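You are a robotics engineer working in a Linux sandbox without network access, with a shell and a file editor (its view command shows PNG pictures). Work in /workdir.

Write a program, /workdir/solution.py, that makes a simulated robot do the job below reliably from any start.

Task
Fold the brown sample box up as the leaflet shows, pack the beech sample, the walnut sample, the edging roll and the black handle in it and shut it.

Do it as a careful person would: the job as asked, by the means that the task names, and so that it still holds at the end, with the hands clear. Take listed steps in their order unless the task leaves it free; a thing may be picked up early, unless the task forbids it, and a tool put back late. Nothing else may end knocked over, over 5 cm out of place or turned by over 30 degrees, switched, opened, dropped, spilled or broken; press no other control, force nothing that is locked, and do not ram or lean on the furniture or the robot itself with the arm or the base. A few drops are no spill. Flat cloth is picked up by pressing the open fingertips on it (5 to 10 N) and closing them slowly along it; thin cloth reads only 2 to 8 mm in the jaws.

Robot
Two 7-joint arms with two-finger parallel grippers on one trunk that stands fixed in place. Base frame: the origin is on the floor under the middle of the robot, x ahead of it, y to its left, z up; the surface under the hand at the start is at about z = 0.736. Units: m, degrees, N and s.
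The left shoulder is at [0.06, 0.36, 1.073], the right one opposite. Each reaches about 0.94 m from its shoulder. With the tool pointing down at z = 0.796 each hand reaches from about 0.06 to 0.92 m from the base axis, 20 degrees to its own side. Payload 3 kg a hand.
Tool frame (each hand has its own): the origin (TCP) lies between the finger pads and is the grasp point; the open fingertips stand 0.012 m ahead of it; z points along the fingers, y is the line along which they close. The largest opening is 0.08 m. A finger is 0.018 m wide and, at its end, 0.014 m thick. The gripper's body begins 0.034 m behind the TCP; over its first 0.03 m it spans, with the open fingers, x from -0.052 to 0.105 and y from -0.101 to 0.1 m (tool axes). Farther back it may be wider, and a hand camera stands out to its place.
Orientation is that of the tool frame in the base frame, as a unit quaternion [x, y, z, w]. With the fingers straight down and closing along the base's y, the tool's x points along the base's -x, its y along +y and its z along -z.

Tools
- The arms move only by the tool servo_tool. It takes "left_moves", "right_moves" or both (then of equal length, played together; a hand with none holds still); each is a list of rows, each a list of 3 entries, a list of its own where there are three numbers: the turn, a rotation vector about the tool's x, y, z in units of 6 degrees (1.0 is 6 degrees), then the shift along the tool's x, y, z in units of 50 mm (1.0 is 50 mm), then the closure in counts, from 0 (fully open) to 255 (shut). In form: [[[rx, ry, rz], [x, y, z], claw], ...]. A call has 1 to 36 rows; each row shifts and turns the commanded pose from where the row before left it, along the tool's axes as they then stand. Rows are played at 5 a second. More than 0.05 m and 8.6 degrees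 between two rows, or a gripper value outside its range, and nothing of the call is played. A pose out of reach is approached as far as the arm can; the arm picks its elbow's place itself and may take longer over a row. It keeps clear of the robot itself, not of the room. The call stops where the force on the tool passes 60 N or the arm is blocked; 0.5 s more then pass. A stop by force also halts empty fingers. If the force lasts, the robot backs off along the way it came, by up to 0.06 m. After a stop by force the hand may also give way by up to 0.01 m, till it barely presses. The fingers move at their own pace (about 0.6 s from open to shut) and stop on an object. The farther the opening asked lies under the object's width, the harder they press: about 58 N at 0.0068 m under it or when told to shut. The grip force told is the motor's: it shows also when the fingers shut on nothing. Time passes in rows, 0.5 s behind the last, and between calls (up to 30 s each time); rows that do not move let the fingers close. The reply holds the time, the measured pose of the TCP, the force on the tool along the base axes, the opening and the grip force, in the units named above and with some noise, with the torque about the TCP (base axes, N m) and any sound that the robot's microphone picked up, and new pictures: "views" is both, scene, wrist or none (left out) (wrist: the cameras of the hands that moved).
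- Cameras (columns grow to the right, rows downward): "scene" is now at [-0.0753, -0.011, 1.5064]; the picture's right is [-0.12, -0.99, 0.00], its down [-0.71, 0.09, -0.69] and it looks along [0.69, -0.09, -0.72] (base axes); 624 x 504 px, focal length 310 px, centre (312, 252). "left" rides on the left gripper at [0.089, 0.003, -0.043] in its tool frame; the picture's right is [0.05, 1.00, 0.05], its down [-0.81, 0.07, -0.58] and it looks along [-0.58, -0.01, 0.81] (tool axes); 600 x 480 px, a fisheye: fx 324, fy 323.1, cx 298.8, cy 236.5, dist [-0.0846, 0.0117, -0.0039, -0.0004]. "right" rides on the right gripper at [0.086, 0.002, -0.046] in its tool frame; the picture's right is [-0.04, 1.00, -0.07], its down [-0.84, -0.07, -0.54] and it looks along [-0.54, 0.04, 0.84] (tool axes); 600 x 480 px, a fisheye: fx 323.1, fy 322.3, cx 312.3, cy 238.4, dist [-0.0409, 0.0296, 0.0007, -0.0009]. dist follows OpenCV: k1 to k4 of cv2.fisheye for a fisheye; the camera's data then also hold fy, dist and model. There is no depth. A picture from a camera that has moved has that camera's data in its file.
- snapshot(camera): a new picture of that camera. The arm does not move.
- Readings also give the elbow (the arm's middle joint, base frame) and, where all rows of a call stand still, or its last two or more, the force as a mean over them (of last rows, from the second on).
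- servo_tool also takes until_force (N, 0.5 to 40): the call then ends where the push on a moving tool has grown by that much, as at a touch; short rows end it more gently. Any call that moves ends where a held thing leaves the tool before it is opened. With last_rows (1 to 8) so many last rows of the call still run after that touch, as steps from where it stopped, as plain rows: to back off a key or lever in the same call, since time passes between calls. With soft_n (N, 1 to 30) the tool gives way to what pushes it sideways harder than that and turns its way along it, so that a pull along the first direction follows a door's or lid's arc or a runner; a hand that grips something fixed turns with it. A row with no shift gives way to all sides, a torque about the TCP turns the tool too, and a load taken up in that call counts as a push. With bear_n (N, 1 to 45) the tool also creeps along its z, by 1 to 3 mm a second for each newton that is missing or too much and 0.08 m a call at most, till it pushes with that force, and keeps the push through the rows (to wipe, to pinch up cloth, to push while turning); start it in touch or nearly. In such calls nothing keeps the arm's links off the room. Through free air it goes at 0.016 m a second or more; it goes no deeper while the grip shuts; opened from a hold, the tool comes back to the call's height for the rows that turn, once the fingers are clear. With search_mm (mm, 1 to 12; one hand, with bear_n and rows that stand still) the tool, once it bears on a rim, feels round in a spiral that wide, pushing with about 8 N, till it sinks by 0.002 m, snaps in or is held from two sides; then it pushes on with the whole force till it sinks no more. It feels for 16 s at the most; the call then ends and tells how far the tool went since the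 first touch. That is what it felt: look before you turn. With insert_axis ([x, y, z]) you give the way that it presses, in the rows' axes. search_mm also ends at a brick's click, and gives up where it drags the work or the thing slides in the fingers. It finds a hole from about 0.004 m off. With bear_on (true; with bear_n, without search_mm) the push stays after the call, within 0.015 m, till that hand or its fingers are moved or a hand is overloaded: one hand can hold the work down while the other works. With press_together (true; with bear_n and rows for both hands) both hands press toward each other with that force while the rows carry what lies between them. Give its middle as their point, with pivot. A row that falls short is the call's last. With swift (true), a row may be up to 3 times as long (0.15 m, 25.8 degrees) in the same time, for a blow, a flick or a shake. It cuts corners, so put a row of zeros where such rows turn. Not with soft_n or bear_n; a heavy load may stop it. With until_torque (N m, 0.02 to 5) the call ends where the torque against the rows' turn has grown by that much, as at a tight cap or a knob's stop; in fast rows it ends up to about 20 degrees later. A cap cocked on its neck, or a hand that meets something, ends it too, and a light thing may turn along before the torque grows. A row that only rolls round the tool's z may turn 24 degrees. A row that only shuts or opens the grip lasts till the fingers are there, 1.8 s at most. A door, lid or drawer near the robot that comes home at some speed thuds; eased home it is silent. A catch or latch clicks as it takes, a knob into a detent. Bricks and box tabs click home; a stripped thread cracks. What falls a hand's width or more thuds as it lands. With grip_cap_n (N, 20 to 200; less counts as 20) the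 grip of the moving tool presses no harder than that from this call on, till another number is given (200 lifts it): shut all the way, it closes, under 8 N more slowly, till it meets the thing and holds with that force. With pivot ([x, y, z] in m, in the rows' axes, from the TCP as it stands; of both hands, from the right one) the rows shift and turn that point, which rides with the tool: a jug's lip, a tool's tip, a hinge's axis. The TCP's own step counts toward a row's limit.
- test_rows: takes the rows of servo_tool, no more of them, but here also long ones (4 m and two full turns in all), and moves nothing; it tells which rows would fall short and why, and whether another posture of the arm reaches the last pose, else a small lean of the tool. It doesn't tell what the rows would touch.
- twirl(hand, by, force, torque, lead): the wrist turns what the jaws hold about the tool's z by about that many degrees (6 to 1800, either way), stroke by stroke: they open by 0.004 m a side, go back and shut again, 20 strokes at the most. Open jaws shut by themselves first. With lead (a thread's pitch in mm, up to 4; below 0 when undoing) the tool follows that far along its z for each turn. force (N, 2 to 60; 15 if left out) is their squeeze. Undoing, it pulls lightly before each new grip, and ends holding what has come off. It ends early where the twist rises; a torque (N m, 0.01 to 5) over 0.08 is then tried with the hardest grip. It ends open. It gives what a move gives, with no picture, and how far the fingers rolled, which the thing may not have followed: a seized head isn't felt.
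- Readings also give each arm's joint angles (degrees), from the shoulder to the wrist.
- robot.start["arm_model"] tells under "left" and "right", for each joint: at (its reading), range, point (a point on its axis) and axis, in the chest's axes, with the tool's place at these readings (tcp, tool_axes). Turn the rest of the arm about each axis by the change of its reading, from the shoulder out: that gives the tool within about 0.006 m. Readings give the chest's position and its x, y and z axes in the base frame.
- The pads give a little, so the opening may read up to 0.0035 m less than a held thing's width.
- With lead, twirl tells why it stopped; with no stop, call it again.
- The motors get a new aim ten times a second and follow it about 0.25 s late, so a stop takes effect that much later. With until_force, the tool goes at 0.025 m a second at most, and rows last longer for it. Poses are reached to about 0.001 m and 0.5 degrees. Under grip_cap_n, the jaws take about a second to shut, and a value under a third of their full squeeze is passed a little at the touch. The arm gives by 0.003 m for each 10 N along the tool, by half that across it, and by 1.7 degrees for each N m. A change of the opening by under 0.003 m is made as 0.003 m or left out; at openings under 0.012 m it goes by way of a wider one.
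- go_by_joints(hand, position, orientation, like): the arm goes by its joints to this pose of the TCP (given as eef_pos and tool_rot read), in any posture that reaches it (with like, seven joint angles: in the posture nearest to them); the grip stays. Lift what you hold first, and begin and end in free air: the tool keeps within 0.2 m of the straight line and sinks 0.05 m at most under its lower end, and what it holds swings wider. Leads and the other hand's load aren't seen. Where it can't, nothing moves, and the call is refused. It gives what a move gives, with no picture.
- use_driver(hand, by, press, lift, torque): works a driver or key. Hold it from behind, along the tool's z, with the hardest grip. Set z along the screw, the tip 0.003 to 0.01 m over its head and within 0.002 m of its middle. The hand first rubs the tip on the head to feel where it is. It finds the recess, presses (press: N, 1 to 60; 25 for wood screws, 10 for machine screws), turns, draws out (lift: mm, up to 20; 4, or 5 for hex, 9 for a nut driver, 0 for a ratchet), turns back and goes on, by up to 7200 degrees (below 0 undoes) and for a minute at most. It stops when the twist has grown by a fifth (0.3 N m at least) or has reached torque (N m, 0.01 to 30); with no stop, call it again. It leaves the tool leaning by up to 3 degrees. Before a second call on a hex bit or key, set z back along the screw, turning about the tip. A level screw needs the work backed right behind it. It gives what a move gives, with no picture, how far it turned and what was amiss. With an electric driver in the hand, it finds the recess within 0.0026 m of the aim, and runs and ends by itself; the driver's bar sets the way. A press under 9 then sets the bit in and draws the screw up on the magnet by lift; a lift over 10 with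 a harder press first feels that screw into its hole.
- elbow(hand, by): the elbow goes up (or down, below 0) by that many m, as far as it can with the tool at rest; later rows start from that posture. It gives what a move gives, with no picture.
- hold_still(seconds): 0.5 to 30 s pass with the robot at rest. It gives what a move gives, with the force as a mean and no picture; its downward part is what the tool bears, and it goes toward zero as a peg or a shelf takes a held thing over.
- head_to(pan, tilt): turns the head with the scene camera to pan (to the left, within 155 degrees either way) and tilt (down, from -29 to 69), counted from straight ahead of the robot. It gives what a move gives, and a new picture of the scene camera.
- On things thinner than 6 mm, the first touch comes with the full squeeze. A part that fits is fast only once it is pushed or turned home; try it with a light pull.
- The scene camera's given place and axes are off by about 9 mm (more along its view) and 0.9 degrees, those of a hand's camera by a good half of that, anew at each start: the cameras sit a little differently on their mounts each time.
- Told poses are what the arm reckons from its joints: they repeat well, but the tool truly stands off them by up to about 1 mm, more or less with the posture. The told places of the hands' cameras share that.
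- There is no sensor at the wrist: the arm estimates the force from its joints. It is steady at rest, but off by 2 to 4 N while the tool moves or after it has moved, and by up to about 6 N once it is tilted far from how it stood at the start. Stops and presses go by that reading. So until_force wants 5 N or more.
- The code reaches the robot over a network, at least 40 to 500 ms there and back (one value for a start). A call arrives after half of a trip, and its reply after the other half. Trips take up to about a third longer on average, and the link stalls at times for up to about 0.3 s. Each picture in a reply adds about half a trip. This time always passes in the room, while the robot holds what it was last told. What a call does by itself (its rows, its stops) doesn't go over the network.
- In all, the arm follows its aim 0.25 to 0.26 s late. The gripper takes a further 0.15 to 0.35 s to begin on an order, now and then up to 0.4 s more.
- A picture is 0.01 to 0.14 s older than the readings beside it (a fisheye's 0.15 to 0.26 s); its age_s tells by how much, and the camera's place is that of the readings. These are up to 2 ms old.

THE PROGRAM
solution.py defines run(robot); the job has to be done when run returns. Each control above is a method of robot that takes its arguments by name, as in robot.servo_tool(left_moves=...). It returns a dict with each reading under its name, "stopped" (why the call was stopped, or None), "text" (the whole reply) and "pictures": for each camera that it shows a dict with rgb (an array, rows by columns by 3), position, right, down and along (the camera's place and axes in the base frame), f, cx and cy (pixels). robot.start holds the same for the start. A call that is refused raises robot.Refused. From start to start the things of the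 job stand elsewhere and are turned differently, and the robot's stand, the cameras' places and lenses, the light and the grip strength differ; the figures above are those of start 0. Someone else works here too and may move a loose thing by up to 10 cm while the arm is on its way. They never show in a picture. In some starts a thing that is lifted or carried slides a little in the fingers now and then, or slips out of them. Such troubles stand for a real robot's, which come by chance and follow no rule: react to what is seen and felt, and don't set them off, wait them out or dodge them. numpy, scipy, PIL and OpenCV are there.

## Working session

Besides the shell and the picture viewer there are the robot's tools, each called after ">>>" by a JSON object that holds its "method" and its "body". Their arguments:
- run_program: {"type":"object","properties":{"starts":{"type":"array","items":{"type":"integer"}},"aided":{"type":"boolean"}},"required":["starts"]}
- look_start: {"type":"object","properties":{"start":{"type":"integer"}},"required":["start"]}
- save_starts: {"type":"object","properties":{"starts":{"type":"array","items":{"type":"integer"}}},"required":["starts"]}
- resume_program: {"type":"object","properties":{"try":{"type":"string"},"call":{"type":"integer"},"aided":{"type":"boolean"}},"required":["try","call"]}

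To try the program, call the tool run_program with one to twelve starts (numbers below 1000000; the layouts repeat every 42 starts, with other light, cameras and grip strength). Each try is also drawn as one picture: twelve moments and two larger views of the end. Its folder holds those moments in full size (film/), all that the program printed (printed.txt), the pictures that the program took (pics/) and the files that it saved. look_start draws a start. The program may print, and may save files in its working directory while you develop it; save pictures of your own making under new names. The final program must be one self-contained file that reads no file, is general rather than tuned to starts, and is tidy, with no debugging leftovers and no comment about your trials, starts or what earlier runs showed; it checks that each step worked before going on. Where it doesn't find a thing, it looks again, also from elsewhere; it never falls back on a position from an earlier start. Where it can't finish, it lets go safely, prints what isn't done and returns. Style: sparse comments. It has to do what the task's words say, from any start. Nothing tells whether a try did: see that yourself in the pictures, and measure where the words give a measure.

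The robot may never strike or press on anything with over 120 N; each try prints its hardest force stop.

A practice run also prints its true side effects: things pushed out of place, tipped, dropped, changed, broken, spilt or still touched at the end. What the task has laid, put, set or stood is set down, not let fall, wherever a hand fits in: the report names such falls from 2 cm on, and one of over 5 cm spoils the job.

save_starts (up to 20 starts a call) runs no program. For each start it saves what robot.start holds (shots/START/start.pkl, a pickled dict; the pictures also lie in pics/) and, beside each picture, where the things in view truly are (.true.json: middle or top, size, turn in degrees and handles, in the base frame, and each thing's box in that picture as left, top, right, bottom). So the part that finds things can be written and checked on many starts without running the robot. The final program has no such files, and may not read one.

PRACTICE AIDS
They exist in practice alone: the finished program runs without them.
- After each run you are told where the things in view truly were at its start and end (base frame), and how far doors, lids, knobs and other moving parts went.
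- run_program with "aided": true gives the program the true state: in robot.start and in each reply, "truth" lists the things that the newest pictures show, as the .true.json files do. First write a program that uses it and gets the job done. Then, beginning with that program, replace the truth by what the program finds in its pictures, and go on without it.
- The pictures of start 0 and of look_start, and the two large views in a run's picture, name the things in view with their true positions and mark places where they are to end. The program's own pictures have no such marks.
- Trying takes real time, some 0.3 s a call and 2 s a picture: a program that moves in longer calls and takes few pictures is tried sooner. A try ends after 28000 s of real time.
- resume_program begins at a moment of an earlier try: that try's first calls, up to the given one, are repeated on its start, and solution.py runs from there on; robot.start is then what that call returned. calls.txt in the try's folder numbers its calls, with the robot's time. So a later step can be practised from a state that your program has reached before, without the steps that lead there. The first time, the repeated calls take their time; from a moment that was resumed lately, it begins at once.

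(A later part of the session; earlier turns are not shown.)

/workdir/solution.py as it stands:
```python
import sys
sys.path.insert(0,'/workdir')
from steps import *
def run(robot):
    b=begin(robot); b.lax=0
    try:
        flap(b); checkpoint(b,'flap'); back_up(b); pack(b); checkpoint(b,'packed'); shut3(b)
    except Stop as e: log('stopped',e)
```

```bash
cd /workdir; ls; ls dev; wc -l lib.py steps.py solution.py dev/*.py; cat lib.py
```

```text
__pycache__
dev
lib.py
pics
runs
shots
solution.py
start0
steps.py
a.png
b.png
c.png
ck
kin.py
lay.py
lib_v1.py
m.png
m.py
p
sides1.py
slots.py
steps_v1.py
tr.py
  163 lib.py
  288 steps.py
    8 solution.py
   42 dev/kin.py
   26 dev/lay.py
  163 dev/lib_v1.py
   20 dev/m.py
   34 dev/sides1.py
   27 dev/slots.py
  288 dev/steps_v1.py
    8 dev/tr.py
 1067 total
import numpy as np, pickle, time
from scipy.spatial.transform import Rotation as Rot
np.set_printoptions(precision=4, suppress=True, linewidth=200)
def log(*a):
    with open('log.txt','a') as f: print(*a,file=f)
class Stop(Exception): pass
HANDS=('left','right')
def Rz(d): return Rot.from_euler('z',d,degrees=True).as_matrix()
def Rx(d): return Rot.from_euler('x',d,degrees=True).as_matrix()
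def Ry(d): return Rot.from_euler('y',d,degrees=True).as_matrix()
DOWN=np.diag([-1.,1.,-1.])
class Bot:
    def __init__(s,robot):
        s.r=robot; s.last=robot.start; s.T={}
        s.cmd={}; s.gap={}
        for h in HANDS:
            s.cmd[h]=s.pose(h); s.gap[h]=s.last[h+'_finger_gap']
        s.note(robot.start)
    def note(s,rep):
        if 'left_eef_pos' in rep: s.last=rep
        for l in rep.get('text','').split('\n'):
            if 'out of reach' in l and 'short by' in l: log('  ',l[:10],l[58:170])
            if 'click' in l or 'thud' in l or 'sound' in l or 'heard' in l: log('  HEARD',l[:150])
        t=rep.get('truth')
        if t:
            for th in (t['things'] if isinstance(t,dict) and 'things' in t else t):
                if isinstance(th,dict): s.T[th['name'].replace('brown sample ','').replace('box ','')]=th
        return rep
    def pose(s,h): return np.array(s.last[h+'_eef_pos']),Rot.from_quat(s.last[h+'_tool_rot']).as_matrix()
    def force(s,h): return np.array(s.last[h+'_force'])
    def move(s,left=None,right=None,step=0.04,turn=8.0,**kw):
        """left/right: list of (pos,R,gap)"""
        P={h:p for h,p in (('left',left),('right',right)) if p is not None}
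        cur={h:(*s.cmd[h],s.gap[h]) for h in P}
        rows={h:[] for h in P}
        n=max(len(p) for p in P.values())
        for i in range(n):
            tg={}
            k=1
            for h,p in P.items():
                w=p[min(i,len(p)-1)]
                w=tuple(cur[h][j] if (j>=len(w) or w[j] is None) else w[j] for j in range(3))
                tg[h]=(np.array(w[0],float),w[1],w[2])
                k=max(k,int(np.ceil(np.linalg.norm(tg[h][0]-cur[h][0])/step-1e-6)),int(np.ceil(np.degrees(Rot.from_matrix(cur[h][1].T@w[1]).magnitude())/turn-1e-6)))
            for h in P:
                p0,R0,g0=cur[h]; p1,R1,g1=tg[h]
                rv=Rot.from_matrix(R0.T@R1).as_rotvec()/k
                for j in range(k):
                    Rj=R0@Rot.from_rotvec(rv*j).as_matrix()
                    rows[h].append([(np.degrees(rv)/6).tolist(),(Rj.T@(p1-p0)/k/0.05).tolist(),int(round(np.clip(255*(1-g1/0.08),0,255)))])
                cur[h]=tg[h]
        N=len(next(iter(rows.values())))
        for a in range(0,N,36):
            rep=s.note(s.r.servo_tool(**{h+'_moves':rows[h][a:a+36] for h in P},**kw))
            if rep['stopped']:
                log('STOP',rep['stopped'][:110])
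                for h in P: s.cmd[h]=s.pose(h); s.gap[h]=cur[h][2]
                if 'until_force' not in kw and not getattr(s,'lax',0):
                    s.show('stop'); s.snap('scene'); raise Stop(rep['stopped'])
                return rep
        for h in P: s.cmd[h]=cur[h][:2]; s.gap[h]=cur[h][2]
        for h in P:
            if h+' hand out of reach' in rep['text'] and np.linalg.norm(s.err(h)[0])<18: s.cmd[h]=s.pose(h)
        for h in P:
            if np.linalg.norm(s.err(h)[0])>18 or np.linalg.norm(s.err(h)[1])>6:
                log('SHORT',h,[l[:170] for l in rep['text'].split('\n') if 'reach' in l or 'joint ang' in l]); s.show('short'); s.snap('scene'); raise Stop('short')
        return rep
    def err(s,h):
        p,R=s.pose(h)
        return (p-s.cmd[h][0])*1000, np.degrees(Rot.from_matrix(R@s.cmd[h][1].T).as_rotvec())
    def snap(s,c): return s.note(s.r.snapshot(camera=c))['pictures'][c]
def project(c,P):
    P=np.asarray(P,float); d=P-np.array(c['position'])
    x,y,z=d@np.array(c['right']),d@np.array(c['down']),d@np.array(c['along'])
    if c.get('model')=='fisheye':
        r=np.hypot(x,y)+1e-12; th=np.arctan2(r,z); k=c['dist']; t2=th*th
        td=th*(1+t2*(k[0]+t2*(k[1]+t2*(k[2]+t2*k[3]))))
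        return np.stack([c['cx']+c['f']*td*x/r,c['cy']+c['fy']*td*y/r],-1)
    return np.stack([c['cx']+c['f']*x/z,c['cy']+c['f']*y/z],-1)
def rectify(c,o,u,v,ur,vr,res):
    import cv2
    U,V=np.meshgrid(np.arange(ur[0],ur[1],res),np.arange(vr[0],vr[1],res))
    uv=project(c,np.array(o)+U[...,None]*np.array(u)+V[...,None]*np.array(v)).astype(np.float32)
    return cv2.remap(np.ascontiguousarray(c['rgb']),uv[...,0],uv[...,1],cv2.INTER_CUBIC)
def gridded(c,o,u,v,ur,vr,res,name,g=0.01,gain=1.0):
    import cv2
    im=np.clip(rectify(c,o,u,v,ur,vr,res).astype(float)*gain,0,255).astype(np.uint8); ov=im.copy()
    for a in np.arange(np.ceil(ur[0]/g),ur[1]/g):
        x=int((a*g-ur[0])/res); cv2.line(ov,(x,0),(x,im.shape[0]),(0,255,255),1)
    for a in np.arange(np.ceil(vr[0]/g),vr[1]/g):
        y=int((a*g-vr[0])/res); cv2.line(ov,(0,y),(im.shape[1],y),(0,255,255),1)
    im=cv2.addWeighted(im,0.8,ov,0.2,0)
    for a in np.arange(np.ceil(ur[0]/g),ur[1]/g): cv2.putText(im,'%d'%round(a*g*1000),(int((a*g-ur[0])/res),12),0,0.35,(255,255,0))
    for a in np.arange(np.ceil(vr[0]/g),vr[1]/g): cv2.putText(im,'%d'%round(a*g*1000),(0,int((a*g-vr[0])/res)),0,0.35,(255,255,0))
    if name: cv2.imwrite(name,im[...,::-1])
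    return im
SHORT={'right side':'Rs','left side':'Ls','right front ear':'Rfe','left front ear':'Lfe','right back ear':'Rbe','left back ear':'Lbe','front wall':'F','wall top':'T','inner wall':'I','back wall':'B','lid':'L','right lid wing':'Rw','left lid wing':'Lw','lid flap':'Fl'}
def ori(az,lean=0,roll=0):
    """camera toward az; lean>0: body leans toward az; roll>0: body leans toward az+90"""
    return Rz(az)@Rx(-roll)@Ry(lean)@np.diag([1.,-1.,-1.])
class Box(Bot):
    def frame(s,o,yaw): s.o=np.array(o,float); s.Rb=Rz(yaw); s.yaw=yaw
    def W(s,p,R,gap=None,at=(0,0,12)):
        R=s.Rb@R
        return (s.o+s.Rb@np.array(p,float)/1000-R@np.array(at,float)/1000,R,None if gap is None else gap/1000)
    def B(s,p): return s.Rb.T@(np.array(p)-s.o)*1000
    def show(s,tag='',rep=None):
        rep=rep or s.last
        T={t['name'].replace('brown sample ','').replace('box ',''):t for t in rep.get('truth') or []}
        old=s.__dict__.setdefault('old',{})
        def ch(k,v,tol):
            if k in old and np.max(np.abs(np.array(v)-old[k]))<tol: return False
            old[k]=np.array(v); return True
        out='%s t%.0f '%(tag,s.last['time_s'])+' '.join('%s=%.0f'%(v,T[k]['now']) for k,v in SHORT.items() if k in T and ch(k,T[k]['now'],1))
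        if 'box' in T:
            v=[*s.B(T['box']['centre']),T['box']['yaw']-s.yaw,T['box']['tilt']]
            if ch('box',v,1.3): out+=' box %.0f %.0f %.0f y%.0f t%.0f'%tuple(v)
        for h in HANDS:
            e=s.Rb.T@s.err(h)[0]; F=s.Rb.T@s.force(h); g=s.last[h+'_finger_gap']*1000
            if ch(h+'e',e,0.9): out+=' %s:e %.1f %.1f %.1f'%(h[0],*e)
            if ch(h+'F',F,3): out+=' %s:F %.0f %.0f %.0f'%(h[0],*F)
            if ch(h+'g',g,0.4) and abs(g-s.gap[h]*1000)>1.8: out+=' %s:g%.1f'%(h[0],g)
        log(' '.join(out.split()))
PIV={'box':None,'right side':(86.5,0),'left side':(-86.5,0),'front wall':(0,-81.6),'back wall':(0,81.6)}
FLAT={'lid':(0,130.8),'lid flap':(0,284.1),'wall top':(0,-130.5),'inner wall':(0,-137.4)}
def true_pose(rep):
    T={t['name'].replace('brown sample ','').replace('box ',''):t for t in rep.get('truth') or []}
    if 'box' not in T: return None
    A=[(0,0)];B=[T['box']['centre'][:2]]
    for k,v in PIV.items():
        if v and k in T: A.append(v);B.append(T[k]['pivot'][:2])
    A=np.array(A)/1000;B=np.array(B); y0=T['box']['yaw']
    mid=[np.array(T[k][f][:2]) for k in ('lid','lid flap','wall top','inner wall','front wall','back wall') if k in T for f in ('pivot','centre')]
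    from scipy.optimize import least_squares
    def res(x):
        R=Rz(x[2])[:2,:2]
        return np.r_[((B-x[:2])@R-A).ravel(),[((m-x[:2])@R)[0] for m in mid],(x[2]-y0)*0.001]*1000
    return least_squares(res,[*B[0],y0]).x
def reframe(b,z=None):
    x=true_pose(b.last); old=b.B([x[0],x[1],0])[:2]; dy=x[2]-b.yaw
    b.frame([x[0],x[1],b.o[2] if z is None else z],x[2]); log('frame',np.round(x,4),'moved',np.round(old,1),round(dy,2))
import glob,os
class Counted:
    def __init__(s,r): s._r=r; s.n=0; s.start=r.start; s.Refused=r.Refused
    def __getattr__(s,k):
        f=getattr(s._r,k)
        def g(*a,**kw):
            s.n+=1; return f(*a,**kw)
        return g
def ckkey(rep): return '%.3f_%.3f_%.3f_%.3f'%(*rep['left_eef_pos'][:2],*rep['right_eef_pos'][:2])
def checkpoint(b,name):
    b.note(b.r.hold_still(seconds=0.5))
    d={k:v for k,v in b.__dict__.items() if k not in('r','last')}
    pickle.dump((d,b.r.n,np.r_[b.last['left_eef_pos'],b.last['right_eef_pos'],b.last['time_s']/1000]),open('/workdir/dev/ck/%s_%s.pkl'%(os.path.basename(os.getcwd()),name),'wb')); log('CHECKPOINT',name,os.path.basename(os.getcwd()),'call',b.r.n)
def begin(robot):
    b=Box(Counted(robot)); st=robot.start
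    if st['time_s']>1:
        key=np.r_[st['left_eef_pos'],st['right_eef_pos'],st['time_s']/1000]
        c=[(pickle.load(open(f,'rb')),f) for f in glob.glob('/workdir/dev/ck/*.pkl')]
        (d,n,k),f=min(c,key=lambda x:np.linalg.norm(x[0][2]-key)); b.__dict__.update(d); b.r.n=n; log('resumed',os.path.basename(f))
    else:
        x=true_pose(st); b.frame([x[0],x[1],b.T['box']['foot_top_z'][0]+0.001],x[2]); log('box',np.round(x,3))
    return b
```

```bash
cd /workdir; cat steps.py; cat solution.py
```

```text
from lib import *
H={1:'left',-1:'right'}
def out(s): return 0 if s>0 else 180
def tipz(b,h,at):
    p,R=b.pose(h); return b.B(p+R@np.array(at)/1000)[2]
def hold_base(b,h,xy,R,at=(0,0,12),gap=30,deep=15,s=-1):
    W=b.W
    b.move(**{h:[W([*xy,100],R,gap,at),W([*xy,12],R,gap,at)]})
    b.move(**{h:[W([*xy,0],R,gap,at)]},step=0.0015)
    z=tipz(b,h,at); b.o[2]+=(z-3)/1000
    b.move(**{h:[W([*xy,3-deep],R,gap,at)]},step=0.004); b.show('hold %.1f'%z)
    F=b.Rb.T@b.force(h); rel(b,h,((F[0]+s*3)/3.5,F[1]/3.5,(F[2]-35)/3),step=0.003); b.show('relief')
def raise_side(b,s,y,az,top=161,h=None):
    h=h or H[s]; W=b.W
    e=-s*(1 if az==90 else -1); at=(0,e*14,12); RR=lambda r:Ry(s*r)@ori(az)
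    L=lambda x,z,r=0:W([s*x,y,z],RR(r),0,at)
    b.move(**{h:[L(146,100),L(146,8)]})
    b.move(**{h:[L(146,-2)]},step=0.0012); z=tipz(b,h,at); b.show('table %.1f'%z)
    r=49.2-4
    b.move(**{h:[L(143,z-0.5),L(86.5+r,z-1.2)]},step=0.003); b.show('pre')
    A=lambda t,r:L(86.5+r*cs(t)[0]+3*cs(t)[1],z-1.2+r*cs(t)[1],t*0.15)
    b.move(**{h:[A(t,r) for t in np.arange(6,49,6)]+[A(48,r)]*8}); b.show('lift')
    if s*(b.Rb.T@b.err(h)[0])[0]<1: raise Stop('slip')
    b.move(**{h:[A(36,r+2),A(26,r+6),L(142,12,8),L(140,7,12)]}); b.show('set')
    P=lambda a,r,ro:L(86.5+r*cs(a)[0]+1.5*cs(a)[1],1.5+r*cs(a)[1]-1.5*cs(a)[0],ro)
    b.move(**{h:[L(130,8,15),P(20,40,18),P(35,38,22),P(50,38,24),P(65,38,24),P(80,38,26),P(95,38,28)]},step=0.006); b.show('95')
    b.move(**{h:[P(110,38,28),P(125,38,28),P(140,38,24)]},step=0.006); b.show('140')
    b.move(**{h:[P(150,39,22),P(top,40,20)]},step=0.004); b.show('top')
    b.note(b.r.hold_still(seconds=7))
    b.move(**{h:[P(140,40,24),P(120,40,26),P(100,40,26),P(80,40,26),L(105,40,25)]},step=0.01)
    b.move(**{h:[L(115,80,10)]}); b.show('rest')
def pinch_side(b,s,y,az,lean=0,z=30,a=90,h=None):
    h=h or H[s]; W=b.W; R=Ry(s*(90-a))@ori(az,lean); x=86.5+(z-1.5)/np.tan(np.radians(a))
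    b.move(**{h:[W([s*90,y,80],R,50),W([s*88,y,z],R,50)]},step=0.02)
    b.move(**{h:[W([s*x,y,z],R,25)]})
    b.move(**{h:[W([s*x,y,z],R,0)]},grip_cap_n=30); b.show('pinch')
def carry(b,h,xy,yaw):
    p,R=b.cmd[h]; pl,Rl=b.Rb.T@(p-b.o),b.Rb.T@R; o0,y0=b.o.copy(),b.yaw; o1=np.r_[xy,o0[2]]
    n=int(max(abs(yaw-y0)/4,np.linalg.norm(o1-o0)/0.015))+1
    b.move(**{h:[(o0+(o1-o0)*min(1,1.5*t)+Rz(y0+(yaw-y0)*t)@pl+[0,0,0.001],Rz(y0+(yaw-y0)*t)@Rl) for t in np.arange(1,n+1)/n]})
    b.frame(o1,yaw); b.show('carried')
def rel(b,h,d,gap=None,**kw):
    p,R=b.cmd[h]; return b.move(**{h:[(p+b.Rb@np.array(d)/1000,R,None if gap is None else gap/1000)]},**kw)
def turn_to(b,h,p,az):
    R=b.cmd[h][1]; mid={'left':110,'right':250}[h]; wrap=lambda a:(a-mid+180)%360-180+mid
    a0=wrap(np.degrees(np.arctan2(R[1,0],R[0,0]))); a1=wrap(az); p0=b.cmd[h][0]
    b.move(**{h:[(p0+(np.array(p)-p0)*t,ori(a0+(a1-a0)*t)) for t in (1/3,2/3,1)]}); elbow(b,h)
def elbow(b,h):
    try: b.note(b.r.elbow(hand=h,by=0.2))
    except b.r.Refused as e: log('elbow refused',str(e)[:80])
def first_side(b):
    W=b.W
    az=90 if b.yaw>75 else 270
    ah=(90-b.yaw)*0.6
    turn_to(b,'left',W([30,30,180],ori(0))[0],b.yaw+ah)
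    hold_base(b,'left',(20,30),ori(ah,15),(7,0,12))
    turn_to(b,'right',W([-165,-50,150],ori(0))[0],b.yaw+az)
    raise_side(b,-1,-50,az)
    rel(b,'left',(0,0,100)); turn_to(b,'left',[0.45,0.45,b.o[2]+0.2],180)
    reframe(b)
    pinch_side(b,-1,-30,az)
    carry(b,'right',(0.54,0.11),100)
    rel(b,'right',(0,0,0),40); rel(b,'right',(0,0,70)); b.snap('scene'); b.note(b.r.hold_still(seconds=0.5)); reframe(b)
def second_side(b):
    W=b.W
    turn_to(b,'right',W([-35,-40,120],ori(0))[0],b.yaw+180)
    hold_base(b,'right',(-35,-40),ori(180),s=1)
    raise_side(b,1,55,90)
    rel(b,'left',(100,0,50)); rel(b,'right',(0,0,100)); reframe(b)
def cs(a): return np.cos(np.radians(a)),np.sin(np.radians(a))
def fold_ear(b,s,e,top=156,dwell=7):
    h=H[s]; Y=np.array([0,e,0.]); ca,sa=cs(86); u=np.array([s*ca,0,sa]); n=np.array([-s*sa,0,ca])
    def P(E,up,roll,g,off=0,r=43):
        c,sn=cs(E)
        return b.W(np.array([s*86.5,e*78.2,1.5])+u*up+r*(Y*c+n*sn)+(1.5+off+7*abs(c)+9*abs(sn))*(Y*sn-n*c),Ry(s*roll)@ori(90),g,(0,-s*(g/2+7),12))
    b.move(**{h:[P(-30,85,22,0,10),P(-30,14,22,0,10)]},step=0.02)
    b.move(**{h:[P(E,np.interp(E,[45,80],[14,21]),22,0) for E in np.arange(-30,61,10)]}); b.show('e60')
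    b.move(**{h:[P(70,19,22,0),P(80,21,20,0),P(88,24,8,0),P(88,24,6,26),P(88,24,5,52),P(88,24,5,52)]}); b.show('e90')
    b.move(**{h:[P(E,25,5,52,r=40) for E in np.linspace(100,top,6)]}); b.show('etop')
    b.note(b.r.hold_still(seconds=dwell))
    b.move(**{h:[P(E,25,5,52,r=40) for E in np.linspace(top,60,6)]+[P(60,85,5,52)]}); b.show('erest')
def release(b,h,up=55):
    rel(b,h,(0,0,0),50); rel(b,h,(0,0,up))
def ears(b):
    W=b.W
    rel(b,'right',(-100,0,0)); turn_to(b,'right',W([-150,-100,120],ori(0))[0],b.yaw+90)
    elbow(b,'left'); pinch_side(b,1,45,90); fold_ear(b,-1,-1,150)
    pinch_side(b,-1,-45,90); release(b,'left'); fold_ear(b,1,1)
    release(b,'right')
    b.move(left=[W([160,100,90],ori(90)),W([160,-45,90],ori(90))],right=[W([-160,-45,90],ori(90)),W([-160,100,90],ori(90))]); elbow(b,'left'); elbow(b,'right'); reframe(b)
    pinch_side(b,1,-45,90); fold_ear(b,-1,1)
    pinch_side(b,-1,45,90); release(b,'left'); fold_ear(b,1,-1,150)
def front(b):
    W=b.W; h='left'; b.cmd[h]=b.pose(h)
    b.move(left=[W([110,-45,85],ori(90,0,-15),0,(0,-14,12)),W([110,-45,38],ori(90,0,-15),0,(0,-14,12)),W([86.5,-45,38],ori(90,0,-15),0,(0,-14,12))],step=0.01); b.show('nudge')
    rel(b,h,(30,0,0)); rel(b,h,(30,-80,90))
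    release(b,'right',20); pinch_side(b,-1,45,90,20); carry(b,'right',(0.50,0.14),128); reframe(b); hp=b.cmd['right']
    turn_to(b,h,W([40,-200,120],ori(0))[0],b.yaw); b.snap('scene')
    RR=lambda r:Rx(r)@ori(0)
    L=lambda x,y,z,r,g:W([x,y,z],RR(r),g,(0,-(g/2+14),12))
    up=lambda d:(hp[0]+b.Rb@[max(d,0)*0.08/1000,0,d/1000],hp[1])
    b.move(left=[L(-18,-195,60,20,0),L(-18,-195,13,20,0)],right=[up(0),up(40)],step=0.015)
    b.move(left=[L(-18,-178,13,20,0)],step=0.005); b.show('under')
    b.move(left=[L(-18,-173,22,22,0)],right=[up(-4)],step=0.005); b.show('down')
    def P(t):
        r=np.interp(t,[15,40,60,90],[93,91,91,92]); c,s=cs(t)
        return L(np.interp(t,[30,90],[-18,30]),-81.6-r*c,r*s,min(30,t*0.4+17),np.interp(t,[45,85],[0,44]))
    for a in (10,40,70):
        b.move(left=[P(t) for t in np.arange(a+5,min(a+31,86),5)]); b.show('t%d'%(a+30))
    x=30; checkpoint(b,'up'); roll_over(b)
def roll_over(b):
    W=b.W; x=30; RR=lambda r:Rx(r)@ori(0); L=lambda x,y,z,r,g:W([x,y,z],RR(r),g,(0,-(g/2+14),12))
    for T0 in (0,30):
        b.move(left=[L(x,-83+42*cs(T)[1]-1.5*cs(T)[0],50.4+42*cs(T)[0]+1.5*cs(T)[1],30,44) for T in range(T0+6,T0+31,6)]); b.show('T%d'%(T0+30))
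    def Q(y,z,r,g): return W([x,y,z],RR(r),g,(0,g/2,12))
    for q in [(-88,38,30,44),(-86,32,26,44),(-86,30,18,44),(-86,28,10,39),(-85,26,0,34),(-84,20,0,28)]:
        b.move(left=[Q(*q)],step=0.006,turn=4); b.show(str(q))
        if b.err('left')[0][2]>9: b.snap('left'); b.snap('right'); raise Stop('jam')
    b.snap('left')
    b.move(left=[Q(-84,21,0,20)]*2+[Q(-84,22,0,13)]*2+[W([x,-78.5,22],RR(0),0)]*5,grip_cap_n=60); b.show('pinch')
    b.move(left=[W([x,-78.5,22],RR(0),40)]*3); b.show('open')
def hold(b,h,xy,R,push,at=(0,0,12),gap=30):
    W=b.W
    b.move(**{h:[W([*xy,100],R,gap,at),W([*xy,12],R,gap,at)]})
    b.move(**{h:[W([*xy,0],R,gap,at)]},step=0.0015)
    z=tipz(b,h,at); b.o[2]+=(z-3)/1000
    b.move(**{h:[W([*xy,-12],R,gap,at)]},step=0.004); b.show('hold %.1f'%z)
    F=b.Rb.T@b.force(h); rel(b,h,((F[0]+push[0]*3)/3.5,(F[1]+push[1]*3)/3.5,(F[2]-35)/3),step=0.003)
def raise_panel(b,h,o,phi,w,az,top=161,dwell=7):
    """hinge through o (box mm), panel points to phi; az camera direction in box frame"""
    Q=Rz(phi); a=az-phi; e=-1 if np.sin(np.radians(a))>0 else 1; at=(0,e*14,12)
    dx=0; L=lambda x,z,r=0:b.W(np.r_[o,0]+Q@[x+dx,0,z],Q@Ry(r)@ori(a),0,at)
    b.move(**{h:[L(w+10,100),L(w+10,8)]})
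    b.move(**{h:[L(w+10,-2)]},step=0.0012); z=tipz(b,h,at); b.show('table %.1f'%z)
    r=w-4
    b.move(**{h:[L(w+7,z-0.5)]},step=0.003); x=w-2; u=b.Rb@Q[:,0]; F0=b.force(h)@u
    for k in range(6):
        b.move(**{h:[L(x,z-1.0)]},step=0.003); e=b.err(h)[0]@u; F=b.force(h)@u-F0; d=(e+F/3.4)/2; log('feel %.1f %.1f %.1f'%(x-w,e,F))
        if d>3: break
        x-=3.9-max(d,0)
    dx=x+e-w; r=x-dx; b.show('pre %.1f'%dx)
    A=lambda t,r:L(r*cs(t)[0]+3*cs(t)[1],z-1.2+r*cs(t)[1],t*0.15)
    b.move(**{h:[A(t,r) for t in np.arange(6,49,6)]+[A(48,r)]*12}); b.show('lift')
    if (Q.T@b.Rb.T@b.err(h)[0])[0]<1: raise Stop('slip')
    b.move(**{h:[A(36,r+2),A(26,r+6),L(w+6,12,8),L(w+4,6,12)]}); b.show('set')
    P=lambda a,r,ro:L(r*cs(a)[0]+1.5*cs(a)[1],1.5+r*cs(a)[1]-1.5*cs(a)[0],ro)
    r=w-11
    G=lambda a:P(a,r+1,np.interp(a,[20,50,95,125,140],[18,24,28,28,24]))
    b.move(**{h:[L(w-6,7,15)]+[G(a) for a in np.linspace(20,top-12,9)]},step=0.006); b.move(**{h:[G(top)]},step=0.003); b.show('top')
    b.note(b.r.hold_still(seconds=dwell))
    b.move(**{h:[G(a) for a in np.linspace(top,top*0.5,5)]},step=0.01)
    b.move(**{h:[L(40,40,25),L(45,80,10)]}); b.show('rest')
def wings(b):
    W=b.W
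    turn_to(b,'left',[0.45,0.45,b.o[2]+0.2],180); reframe(b)
    pinch_side(b,-1,0,90); carry(b,'right',(0.66,0.10),100); release(b,'right',70); b.snap('scene'); b.note(b.r.hold_still(seconds=0.5)); reframe(b)
    turn_to(b,'right',W([-160,195,120],ori(0))[0],b.yaw+90)
    turn_to(b,'left',W([35,225,120],ori(0))[0],b.yaw+0)
    hold(b,'left',(35,225),ori(0),(-1,0))
def wings2(b):
    W=b.W
    rel(b,'left',(0,0,60)); hold(b,'left',(70,205),ori(0,20),(-1,0),at=(9,0,12))
    raise_panel(b,'right',(-81.9,205),180,42.1,90,158)
    rel(b,'left',(0,0,110)); turn_to(b,'left',W([170,240,120],ori(0))[0],b.yaw+90); reframe(b)
    turn_to(b,'right',W([-30,200,120],ori(0))[0],b.yaw+180)
    hold(b,'right',(-50,160),ori(180,15),(1,0),at=(9,0,12))
    raise_panel(b,'left',(81.9,245),0,42.1,90,158)
    rel(b,'left',(100,0,50)); rel(b,'right',(0,0,100)); reframe(b)
def flap(b):
    W=b.W
    turn_to(b,'left',[0.45,0.45,b.o[2]+0.2],180)
    turn_to(b,'right',W([-86,0,120],ori(0))[0],b.yaw+270); pinch_side(b,-1,0,270)
    carry(b,'right',(0.55,0.0),10); release(b,'right',70); b.snap('scene'); b.note(b.r.hold_still(seconds=0.5)); reframe(b)
    turn_to(b,'right',W([0,170,120],ori(0))[0],b.yaw+270)
    hold(b,'right',(0,145),ori(270,10),(0,1),at=(9,0,12))
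    turn_to(b,'left',W([0,345,120],ori(0))[0],b.yaw+180)
    raise_panel(b,'left',(0,284.1),90,41.9,180,102)
    rel(b,'left',(0,100,50)); rel(b,'right',(0,0,100)); reframe(b)
def lidpt(B,L,s,d=0,x=0):
    """point s along the lid from its hinge, d toward its inside"""
    cb,sb=cs(B); c,sn=cs(B+L)
    return np.array([x,81.6+49.2*cb+s*c-d*sn,1.5+49.2*sb+s*sn+d*c])
def lid_up(b):
    W=b.W
    turn_to(b,'right',W([0,-280,130],ori(0))[0],b.yaw+270)
    turn_to(b,'left',W([82,240,130],ori(0))[0],b.yaw+90)
    G=lambda B,g,d=26:W(lidpt(B,0,95,d,81),ori(90,30-B),g)
    b.move(left=[G(0,40,80),G(0,40)],step=0.02); b.move(left=[G(0,0)],grip_cap_n=30); b.show('wing')
    b.move(left=[G(B,0) for B in range(5,66,5)]); b.show('B65')
    b.note(b.r.hold_still(seconds=5))
    b.move(left=[G(B,0) for B in range(60,34,-5)]); b.show('B35')
    b.move(left=[G(35,40)]); b.move(left=[G(35,40,80)]); b.show('free'); b.snap('scene')
    b.move(left=[W([0,330,260],ori(90,0),0)]); elbow(b,'left'); b.show('free')

def shut(b):
    W=b.W; reframe(b)
    S=lambda y:W([0,y,30],ori(270,30),60,(-9,0,12))
    b.move(right=[S(-130),S(-84)],step=0.02)
    def P(B,L,s=140,d=0):
        ph=np.interp(B+L,[30,90,150,180],[55,50,25,10])
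        return W(lidpt(B,L,s,-1.5-d),ori(90,ph),0,(-9*np.clip((180-B-L-ph)/20,-1,1),0,12))
    b.move(left=[W([0,380,200],ori(90,40),0),P(18,0,190),P(18,0)]); b.show('under')
    for B0 in (20,45,70):
        b.move(left=[P(B,3) for B in range(B0,min(B0+25,91),5)]); b.show('B')
    b.move(left=[P(90,L) for L in range(5,26,5)]); b.show('L25'); b.snap('scene')
    for L0 in (30,45,60,70,80):
        b.move(left=[P(90,L) for L in (L0,L0+5,L0+10)],step=0.004); b.show('L%d'%(L0+10))
    b.move(left=[P(90,90,140,-6)],step=0.0015); b.show('press'); b.snap('scene')
    b.note(b.r.hold_still(seconds=7)); b.show('held')
    rel(b,'left',(0,0,20)); b.show('off'); rel(b,'left',(0,0,60)); b.show('off'); b.note(b.r.hold_still(seconds=10)); b.snap('scene'); b.show('later')
def pack(b):
    W=b.W; h='right'; z0=b.o[2]
    for name,xy,azb in (('beech sample',(37,38),270),('walnut sample',(-37,38),270),('edging roll',(-44,-27),225),('black handle',(30,-28),180)):
        t=b.T[name]; c=np.array(t['centre']); az=(t['yaw']+90-160)%180+160
        w=t['size'][2 if 'handle' in name else 0]
        P=lambda z,g:(np.r_[c[:2],z0+z+0.012],ori(az),g)
        turn_to(b,h,P(0.1,0)[0],az); b.move(right=[P(0.04,0.075),P(0.005,0.075)],step=0.02); b.move(right=[P(0.005,0)],grip_cap_n=30); b.show(name)
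        b.move(right=[P(0.09,0)]); turn_to(b,h,W([*xy,90],ori(0))[0],b.yaw+azb)
        g=b.last['right_finger_gap']*1000
        b.move(right=[W([*xy,14],ori(azb),0)],step=0.02); b.move(right=[W([*xy,7],ori(azb),0)],step=0.0015); b.show('down')
        rel(b,h,(0,0,0),g+9); rel(b,h,(0,0,90))
def pitch(b,hp,a):
    c=b.o+b.Rb@[0,-0.083,0]; Q=b.Rb@Rx(a)@b.Rb.T
    return (c+Q@(hp[0]-c),Q@hp[1])
def shut2(b):
    W=b.W; reframe(b); RR=lambda r:Rx(-r)@ori(180); at=(0,-13,12)
    turn_to(b,'right',W([-86,-40,130],ori(0))[0],b.yaw+270); pinch_side(b,-1,-40,270,25,35); hp=b.cmd['right']
    turn_to(b,'left',W([0,340,130],ori(0))[0],b.yaw+180)
    b.move(right=[pitch(b,hp,a) for a in (4,8,12)],left=[W([0,310,22],RR(28),0,at)]); b.show('pitched')
    b.move(left=[W([0,270,24],RR(30),0,at)],step=0.01); b.show('under'); b.snap('left')
    b.move(right=[pitch(b,hp,a) for a in (8,4,0)],step=0.005); rel(b,'right',(0,0,-3)); b.show('down')
    def P(B,L):
        th=B+L; r=np.interp(th,[10,35,90,150,180],[30,45,40,15,0])
        if th+r<90: return W(lidpt(B,L,155,-1.5)+15*RR(r)[:,2],RR(r),0,at)
        return W(lidpt(B,L,140,-1.5),RR(r),0,at)
    for B0 in (15,40,65):
        b.move(left=[P(B,5) for B in range(B0,min(B0+26,91),5)]); b.show('B')
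    b.move(left=[P(90,L) for L in range(10,36,5)]); b.show('L35'); b.snap('scene')
    release(b,'right',0); b.move(right=[W([-86,-80,110],ori(270,25),50),W([-86,-350,150],ori(270,0),50)]); b.show('rel')
    for L0 in (45,60,70,80):
        b.move(left=[P(90,L) for L in (L0,L0+5,L0+10)],step=0.004); b.show('L%d'%(L0+10))
    rel(b,'left',(0,0,-6),step=0.0015); b.show('press'); b.snap('scene')
    b.note(b.r.hold_still(seconds=7)); b.show('held')
    rel(b,'left',(0,0,20)); b.show('off'); rel(b,'left',(0,0,60)); b.show('off'); b.note(b.r.hold_still(seconds=10)); b.snap('scene'); b.show('later')

RL=lambda r:Rx(-r)@ori(180)
def under(B,L,r,s,g=0):
    R=RL(r); th=B+L
    if th+r<90: return lidpt(B,L,155,-1.5)+(155-s)*R[:,2],R,g,(0,-13-g/2,12)
    return lidpt(B,L,s,-1.5),R,g,(0,-13-g/2,12)
def back_up(b):
    W=b.W; reframe(b)
    turn_to(b,'right',W([-86,-40,130],ori(0))[0],b.yaw+270); pinch_side(b,-1,-40,270,0,33); hp=b.cmd['right']
    turn_to(b,'left',W([0,380,130],ori(0))[0],b.yaw+180)
    U=lambda a,B,L,s:(lambda w:(*pitch(b,w,a),w[2]))(W(*under(B,L,58+a,s)))
    b.move(right=[pitch(b,hp,a) for a in range(4,29,4)],left=[W([0,330,120],RL(58),0)]); b.show('pitched')
    b.move(left=[U(28,-14,0,170),U(28,-14,0,140),U(28,-3,0,138)],step=0.015); b.show('under'); b.snap('left')
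    t=np.linspace(0,1,9)[1:]
    b.move(right=[pitch(b,hp,28*(1-u)) for u in t],left=[U(28*(1-u),-3+43*u,8*u,138-18*u) for u in t],step=0.005); rel(b,'right',(0,0,-3)); b.show('down')
    b.move(left=[W(*under(B,8,58,np.interp(B,[40,85],[120,85]))) for B in range(45,91,5)]); b.show('B90')
    b.note(b.r.hold_still(seconds=7))
    b.move(left=[W(*under(B,0,np.interp(B,[25,40],[50,58]),np.interp(B,[25,45,90],[140,120,85]))) for B in range(90,24,-5)]); b.show('back')
    b.move(left=[W([0,340,120],RL(45),0),W([0,380,130],RL(0),0)]); release(b,'right',80); b.show('rest'); b.snap('scene'); reframe(b)
def shut3(b):
    W=b.W; reframe(b)
    turn_to(b,'right',W([-86,-40,130],ori(0))[0],b.yaw+270); pinch_side(b,-1,-40,270,25,35); rel(b,'right',(0,0,-3)); elbow(b,'left')
    S=lambda B:W(*under(B,0,np.interp(B,[25,40],[50,58]),np.interp(B,[25,45,90],[140,120,85]),np.interp(B,[40,80],[0,80])))
    b.move(left=[W([0,340,110],RL(45),0)]+[S(B) for B in range(25,91,5)]); b.show('B90')
    b.move(left=[W(*under(90,L,58,84,80)) for L in range(5,31,5)]); b.show('L30')
    def V(th,dy=0):
        e=180-th; r=e+np.degrees(np.arcsin((12.3*cs(e)[0]-1.5*cs(e)[1])/80)); return W([0,83.1+dy,40],RL(r),80,(0,40,12))
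    b.move(left=[V(125),V(128)]); b.note(b.r.hold_still(seconds=3)); b.show('V128'); b.snap('scene')
    release(b,'right',0); b.move(right=[W([-86,-75,75],ori(270,25),50),W([-86,-200,110],ori(270,25),50),W([0,-200,110],ori(270,25),0)]); b.show('rel')
    b.move(left=[V(t) for t in (132,138,144,150,157)],step=0.004); b.show('V157'); checkpoint(b,'V'); tuck(b)
def tuck(b):
    W=b.W
    def V(th,dy=0):
        e=180-th; r=e+np.degrees(np.arcsin((12.3*cs(e)[0]-1.5*cs(e)[1])/80)); return W([0,83.1+dy,40],RL(r),80,(0,40,12))
    def K(th,psi,r=31,off=1.5):
        c,s=cs(psi); return W(lidpt(90,th-90,153.3)+[0,r*c+off*s,r*s-off*c],ori(270,25),0,(-9,0,12))
    b.move(right=[K(157,200,31,12)],step=0.02); b.show('near'); b.snap('scene')
    for ps in ((210,220,230),(240,250,262)): b.move(right=[K(157,p) for p in ps],step=0.004); b.show('psi%d'%ps[-1])
    b.move(left=[V(160),V(163)],right=[K(160,264,31),K(163,266,29)],step=0.003); b.show('163')
    b.move(left=[V(166),V(169)],right=[K(166,267,22),K(169,267,15)],step=0.003); b.show('169')
    rel(b,'right',(0,-30,15)); b.show('away')
    b.move(left=[V(175),V(180)],step=0.003); b.show('180'); rel(b,'left',(0,0,-5),step=0.0015); b.show('press')
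    b.note(b.r.hold_still(seconds=7)); b.show('held')
    rel(b,'left',(0,10,20)); b.show('off'); rel(b,'left',(0,100,60)); b.show('off'); b.note(b.r.hold_still(seconds=30)); b.snap('scene'); b.note(b.r.hold_still(seconds=1)); b.show('later')
import sys
sys.path.insert(0,'/workdir')
from steps import *
def run(robot):
    b=begin(robot); b.lax=0
    try:
        flap(b); checkpoint(b,'flap'); back_up(b); pack(b); checkpoint(b,'packed'); shut3(b)
    except Stop as e: log('stopped',e)
```

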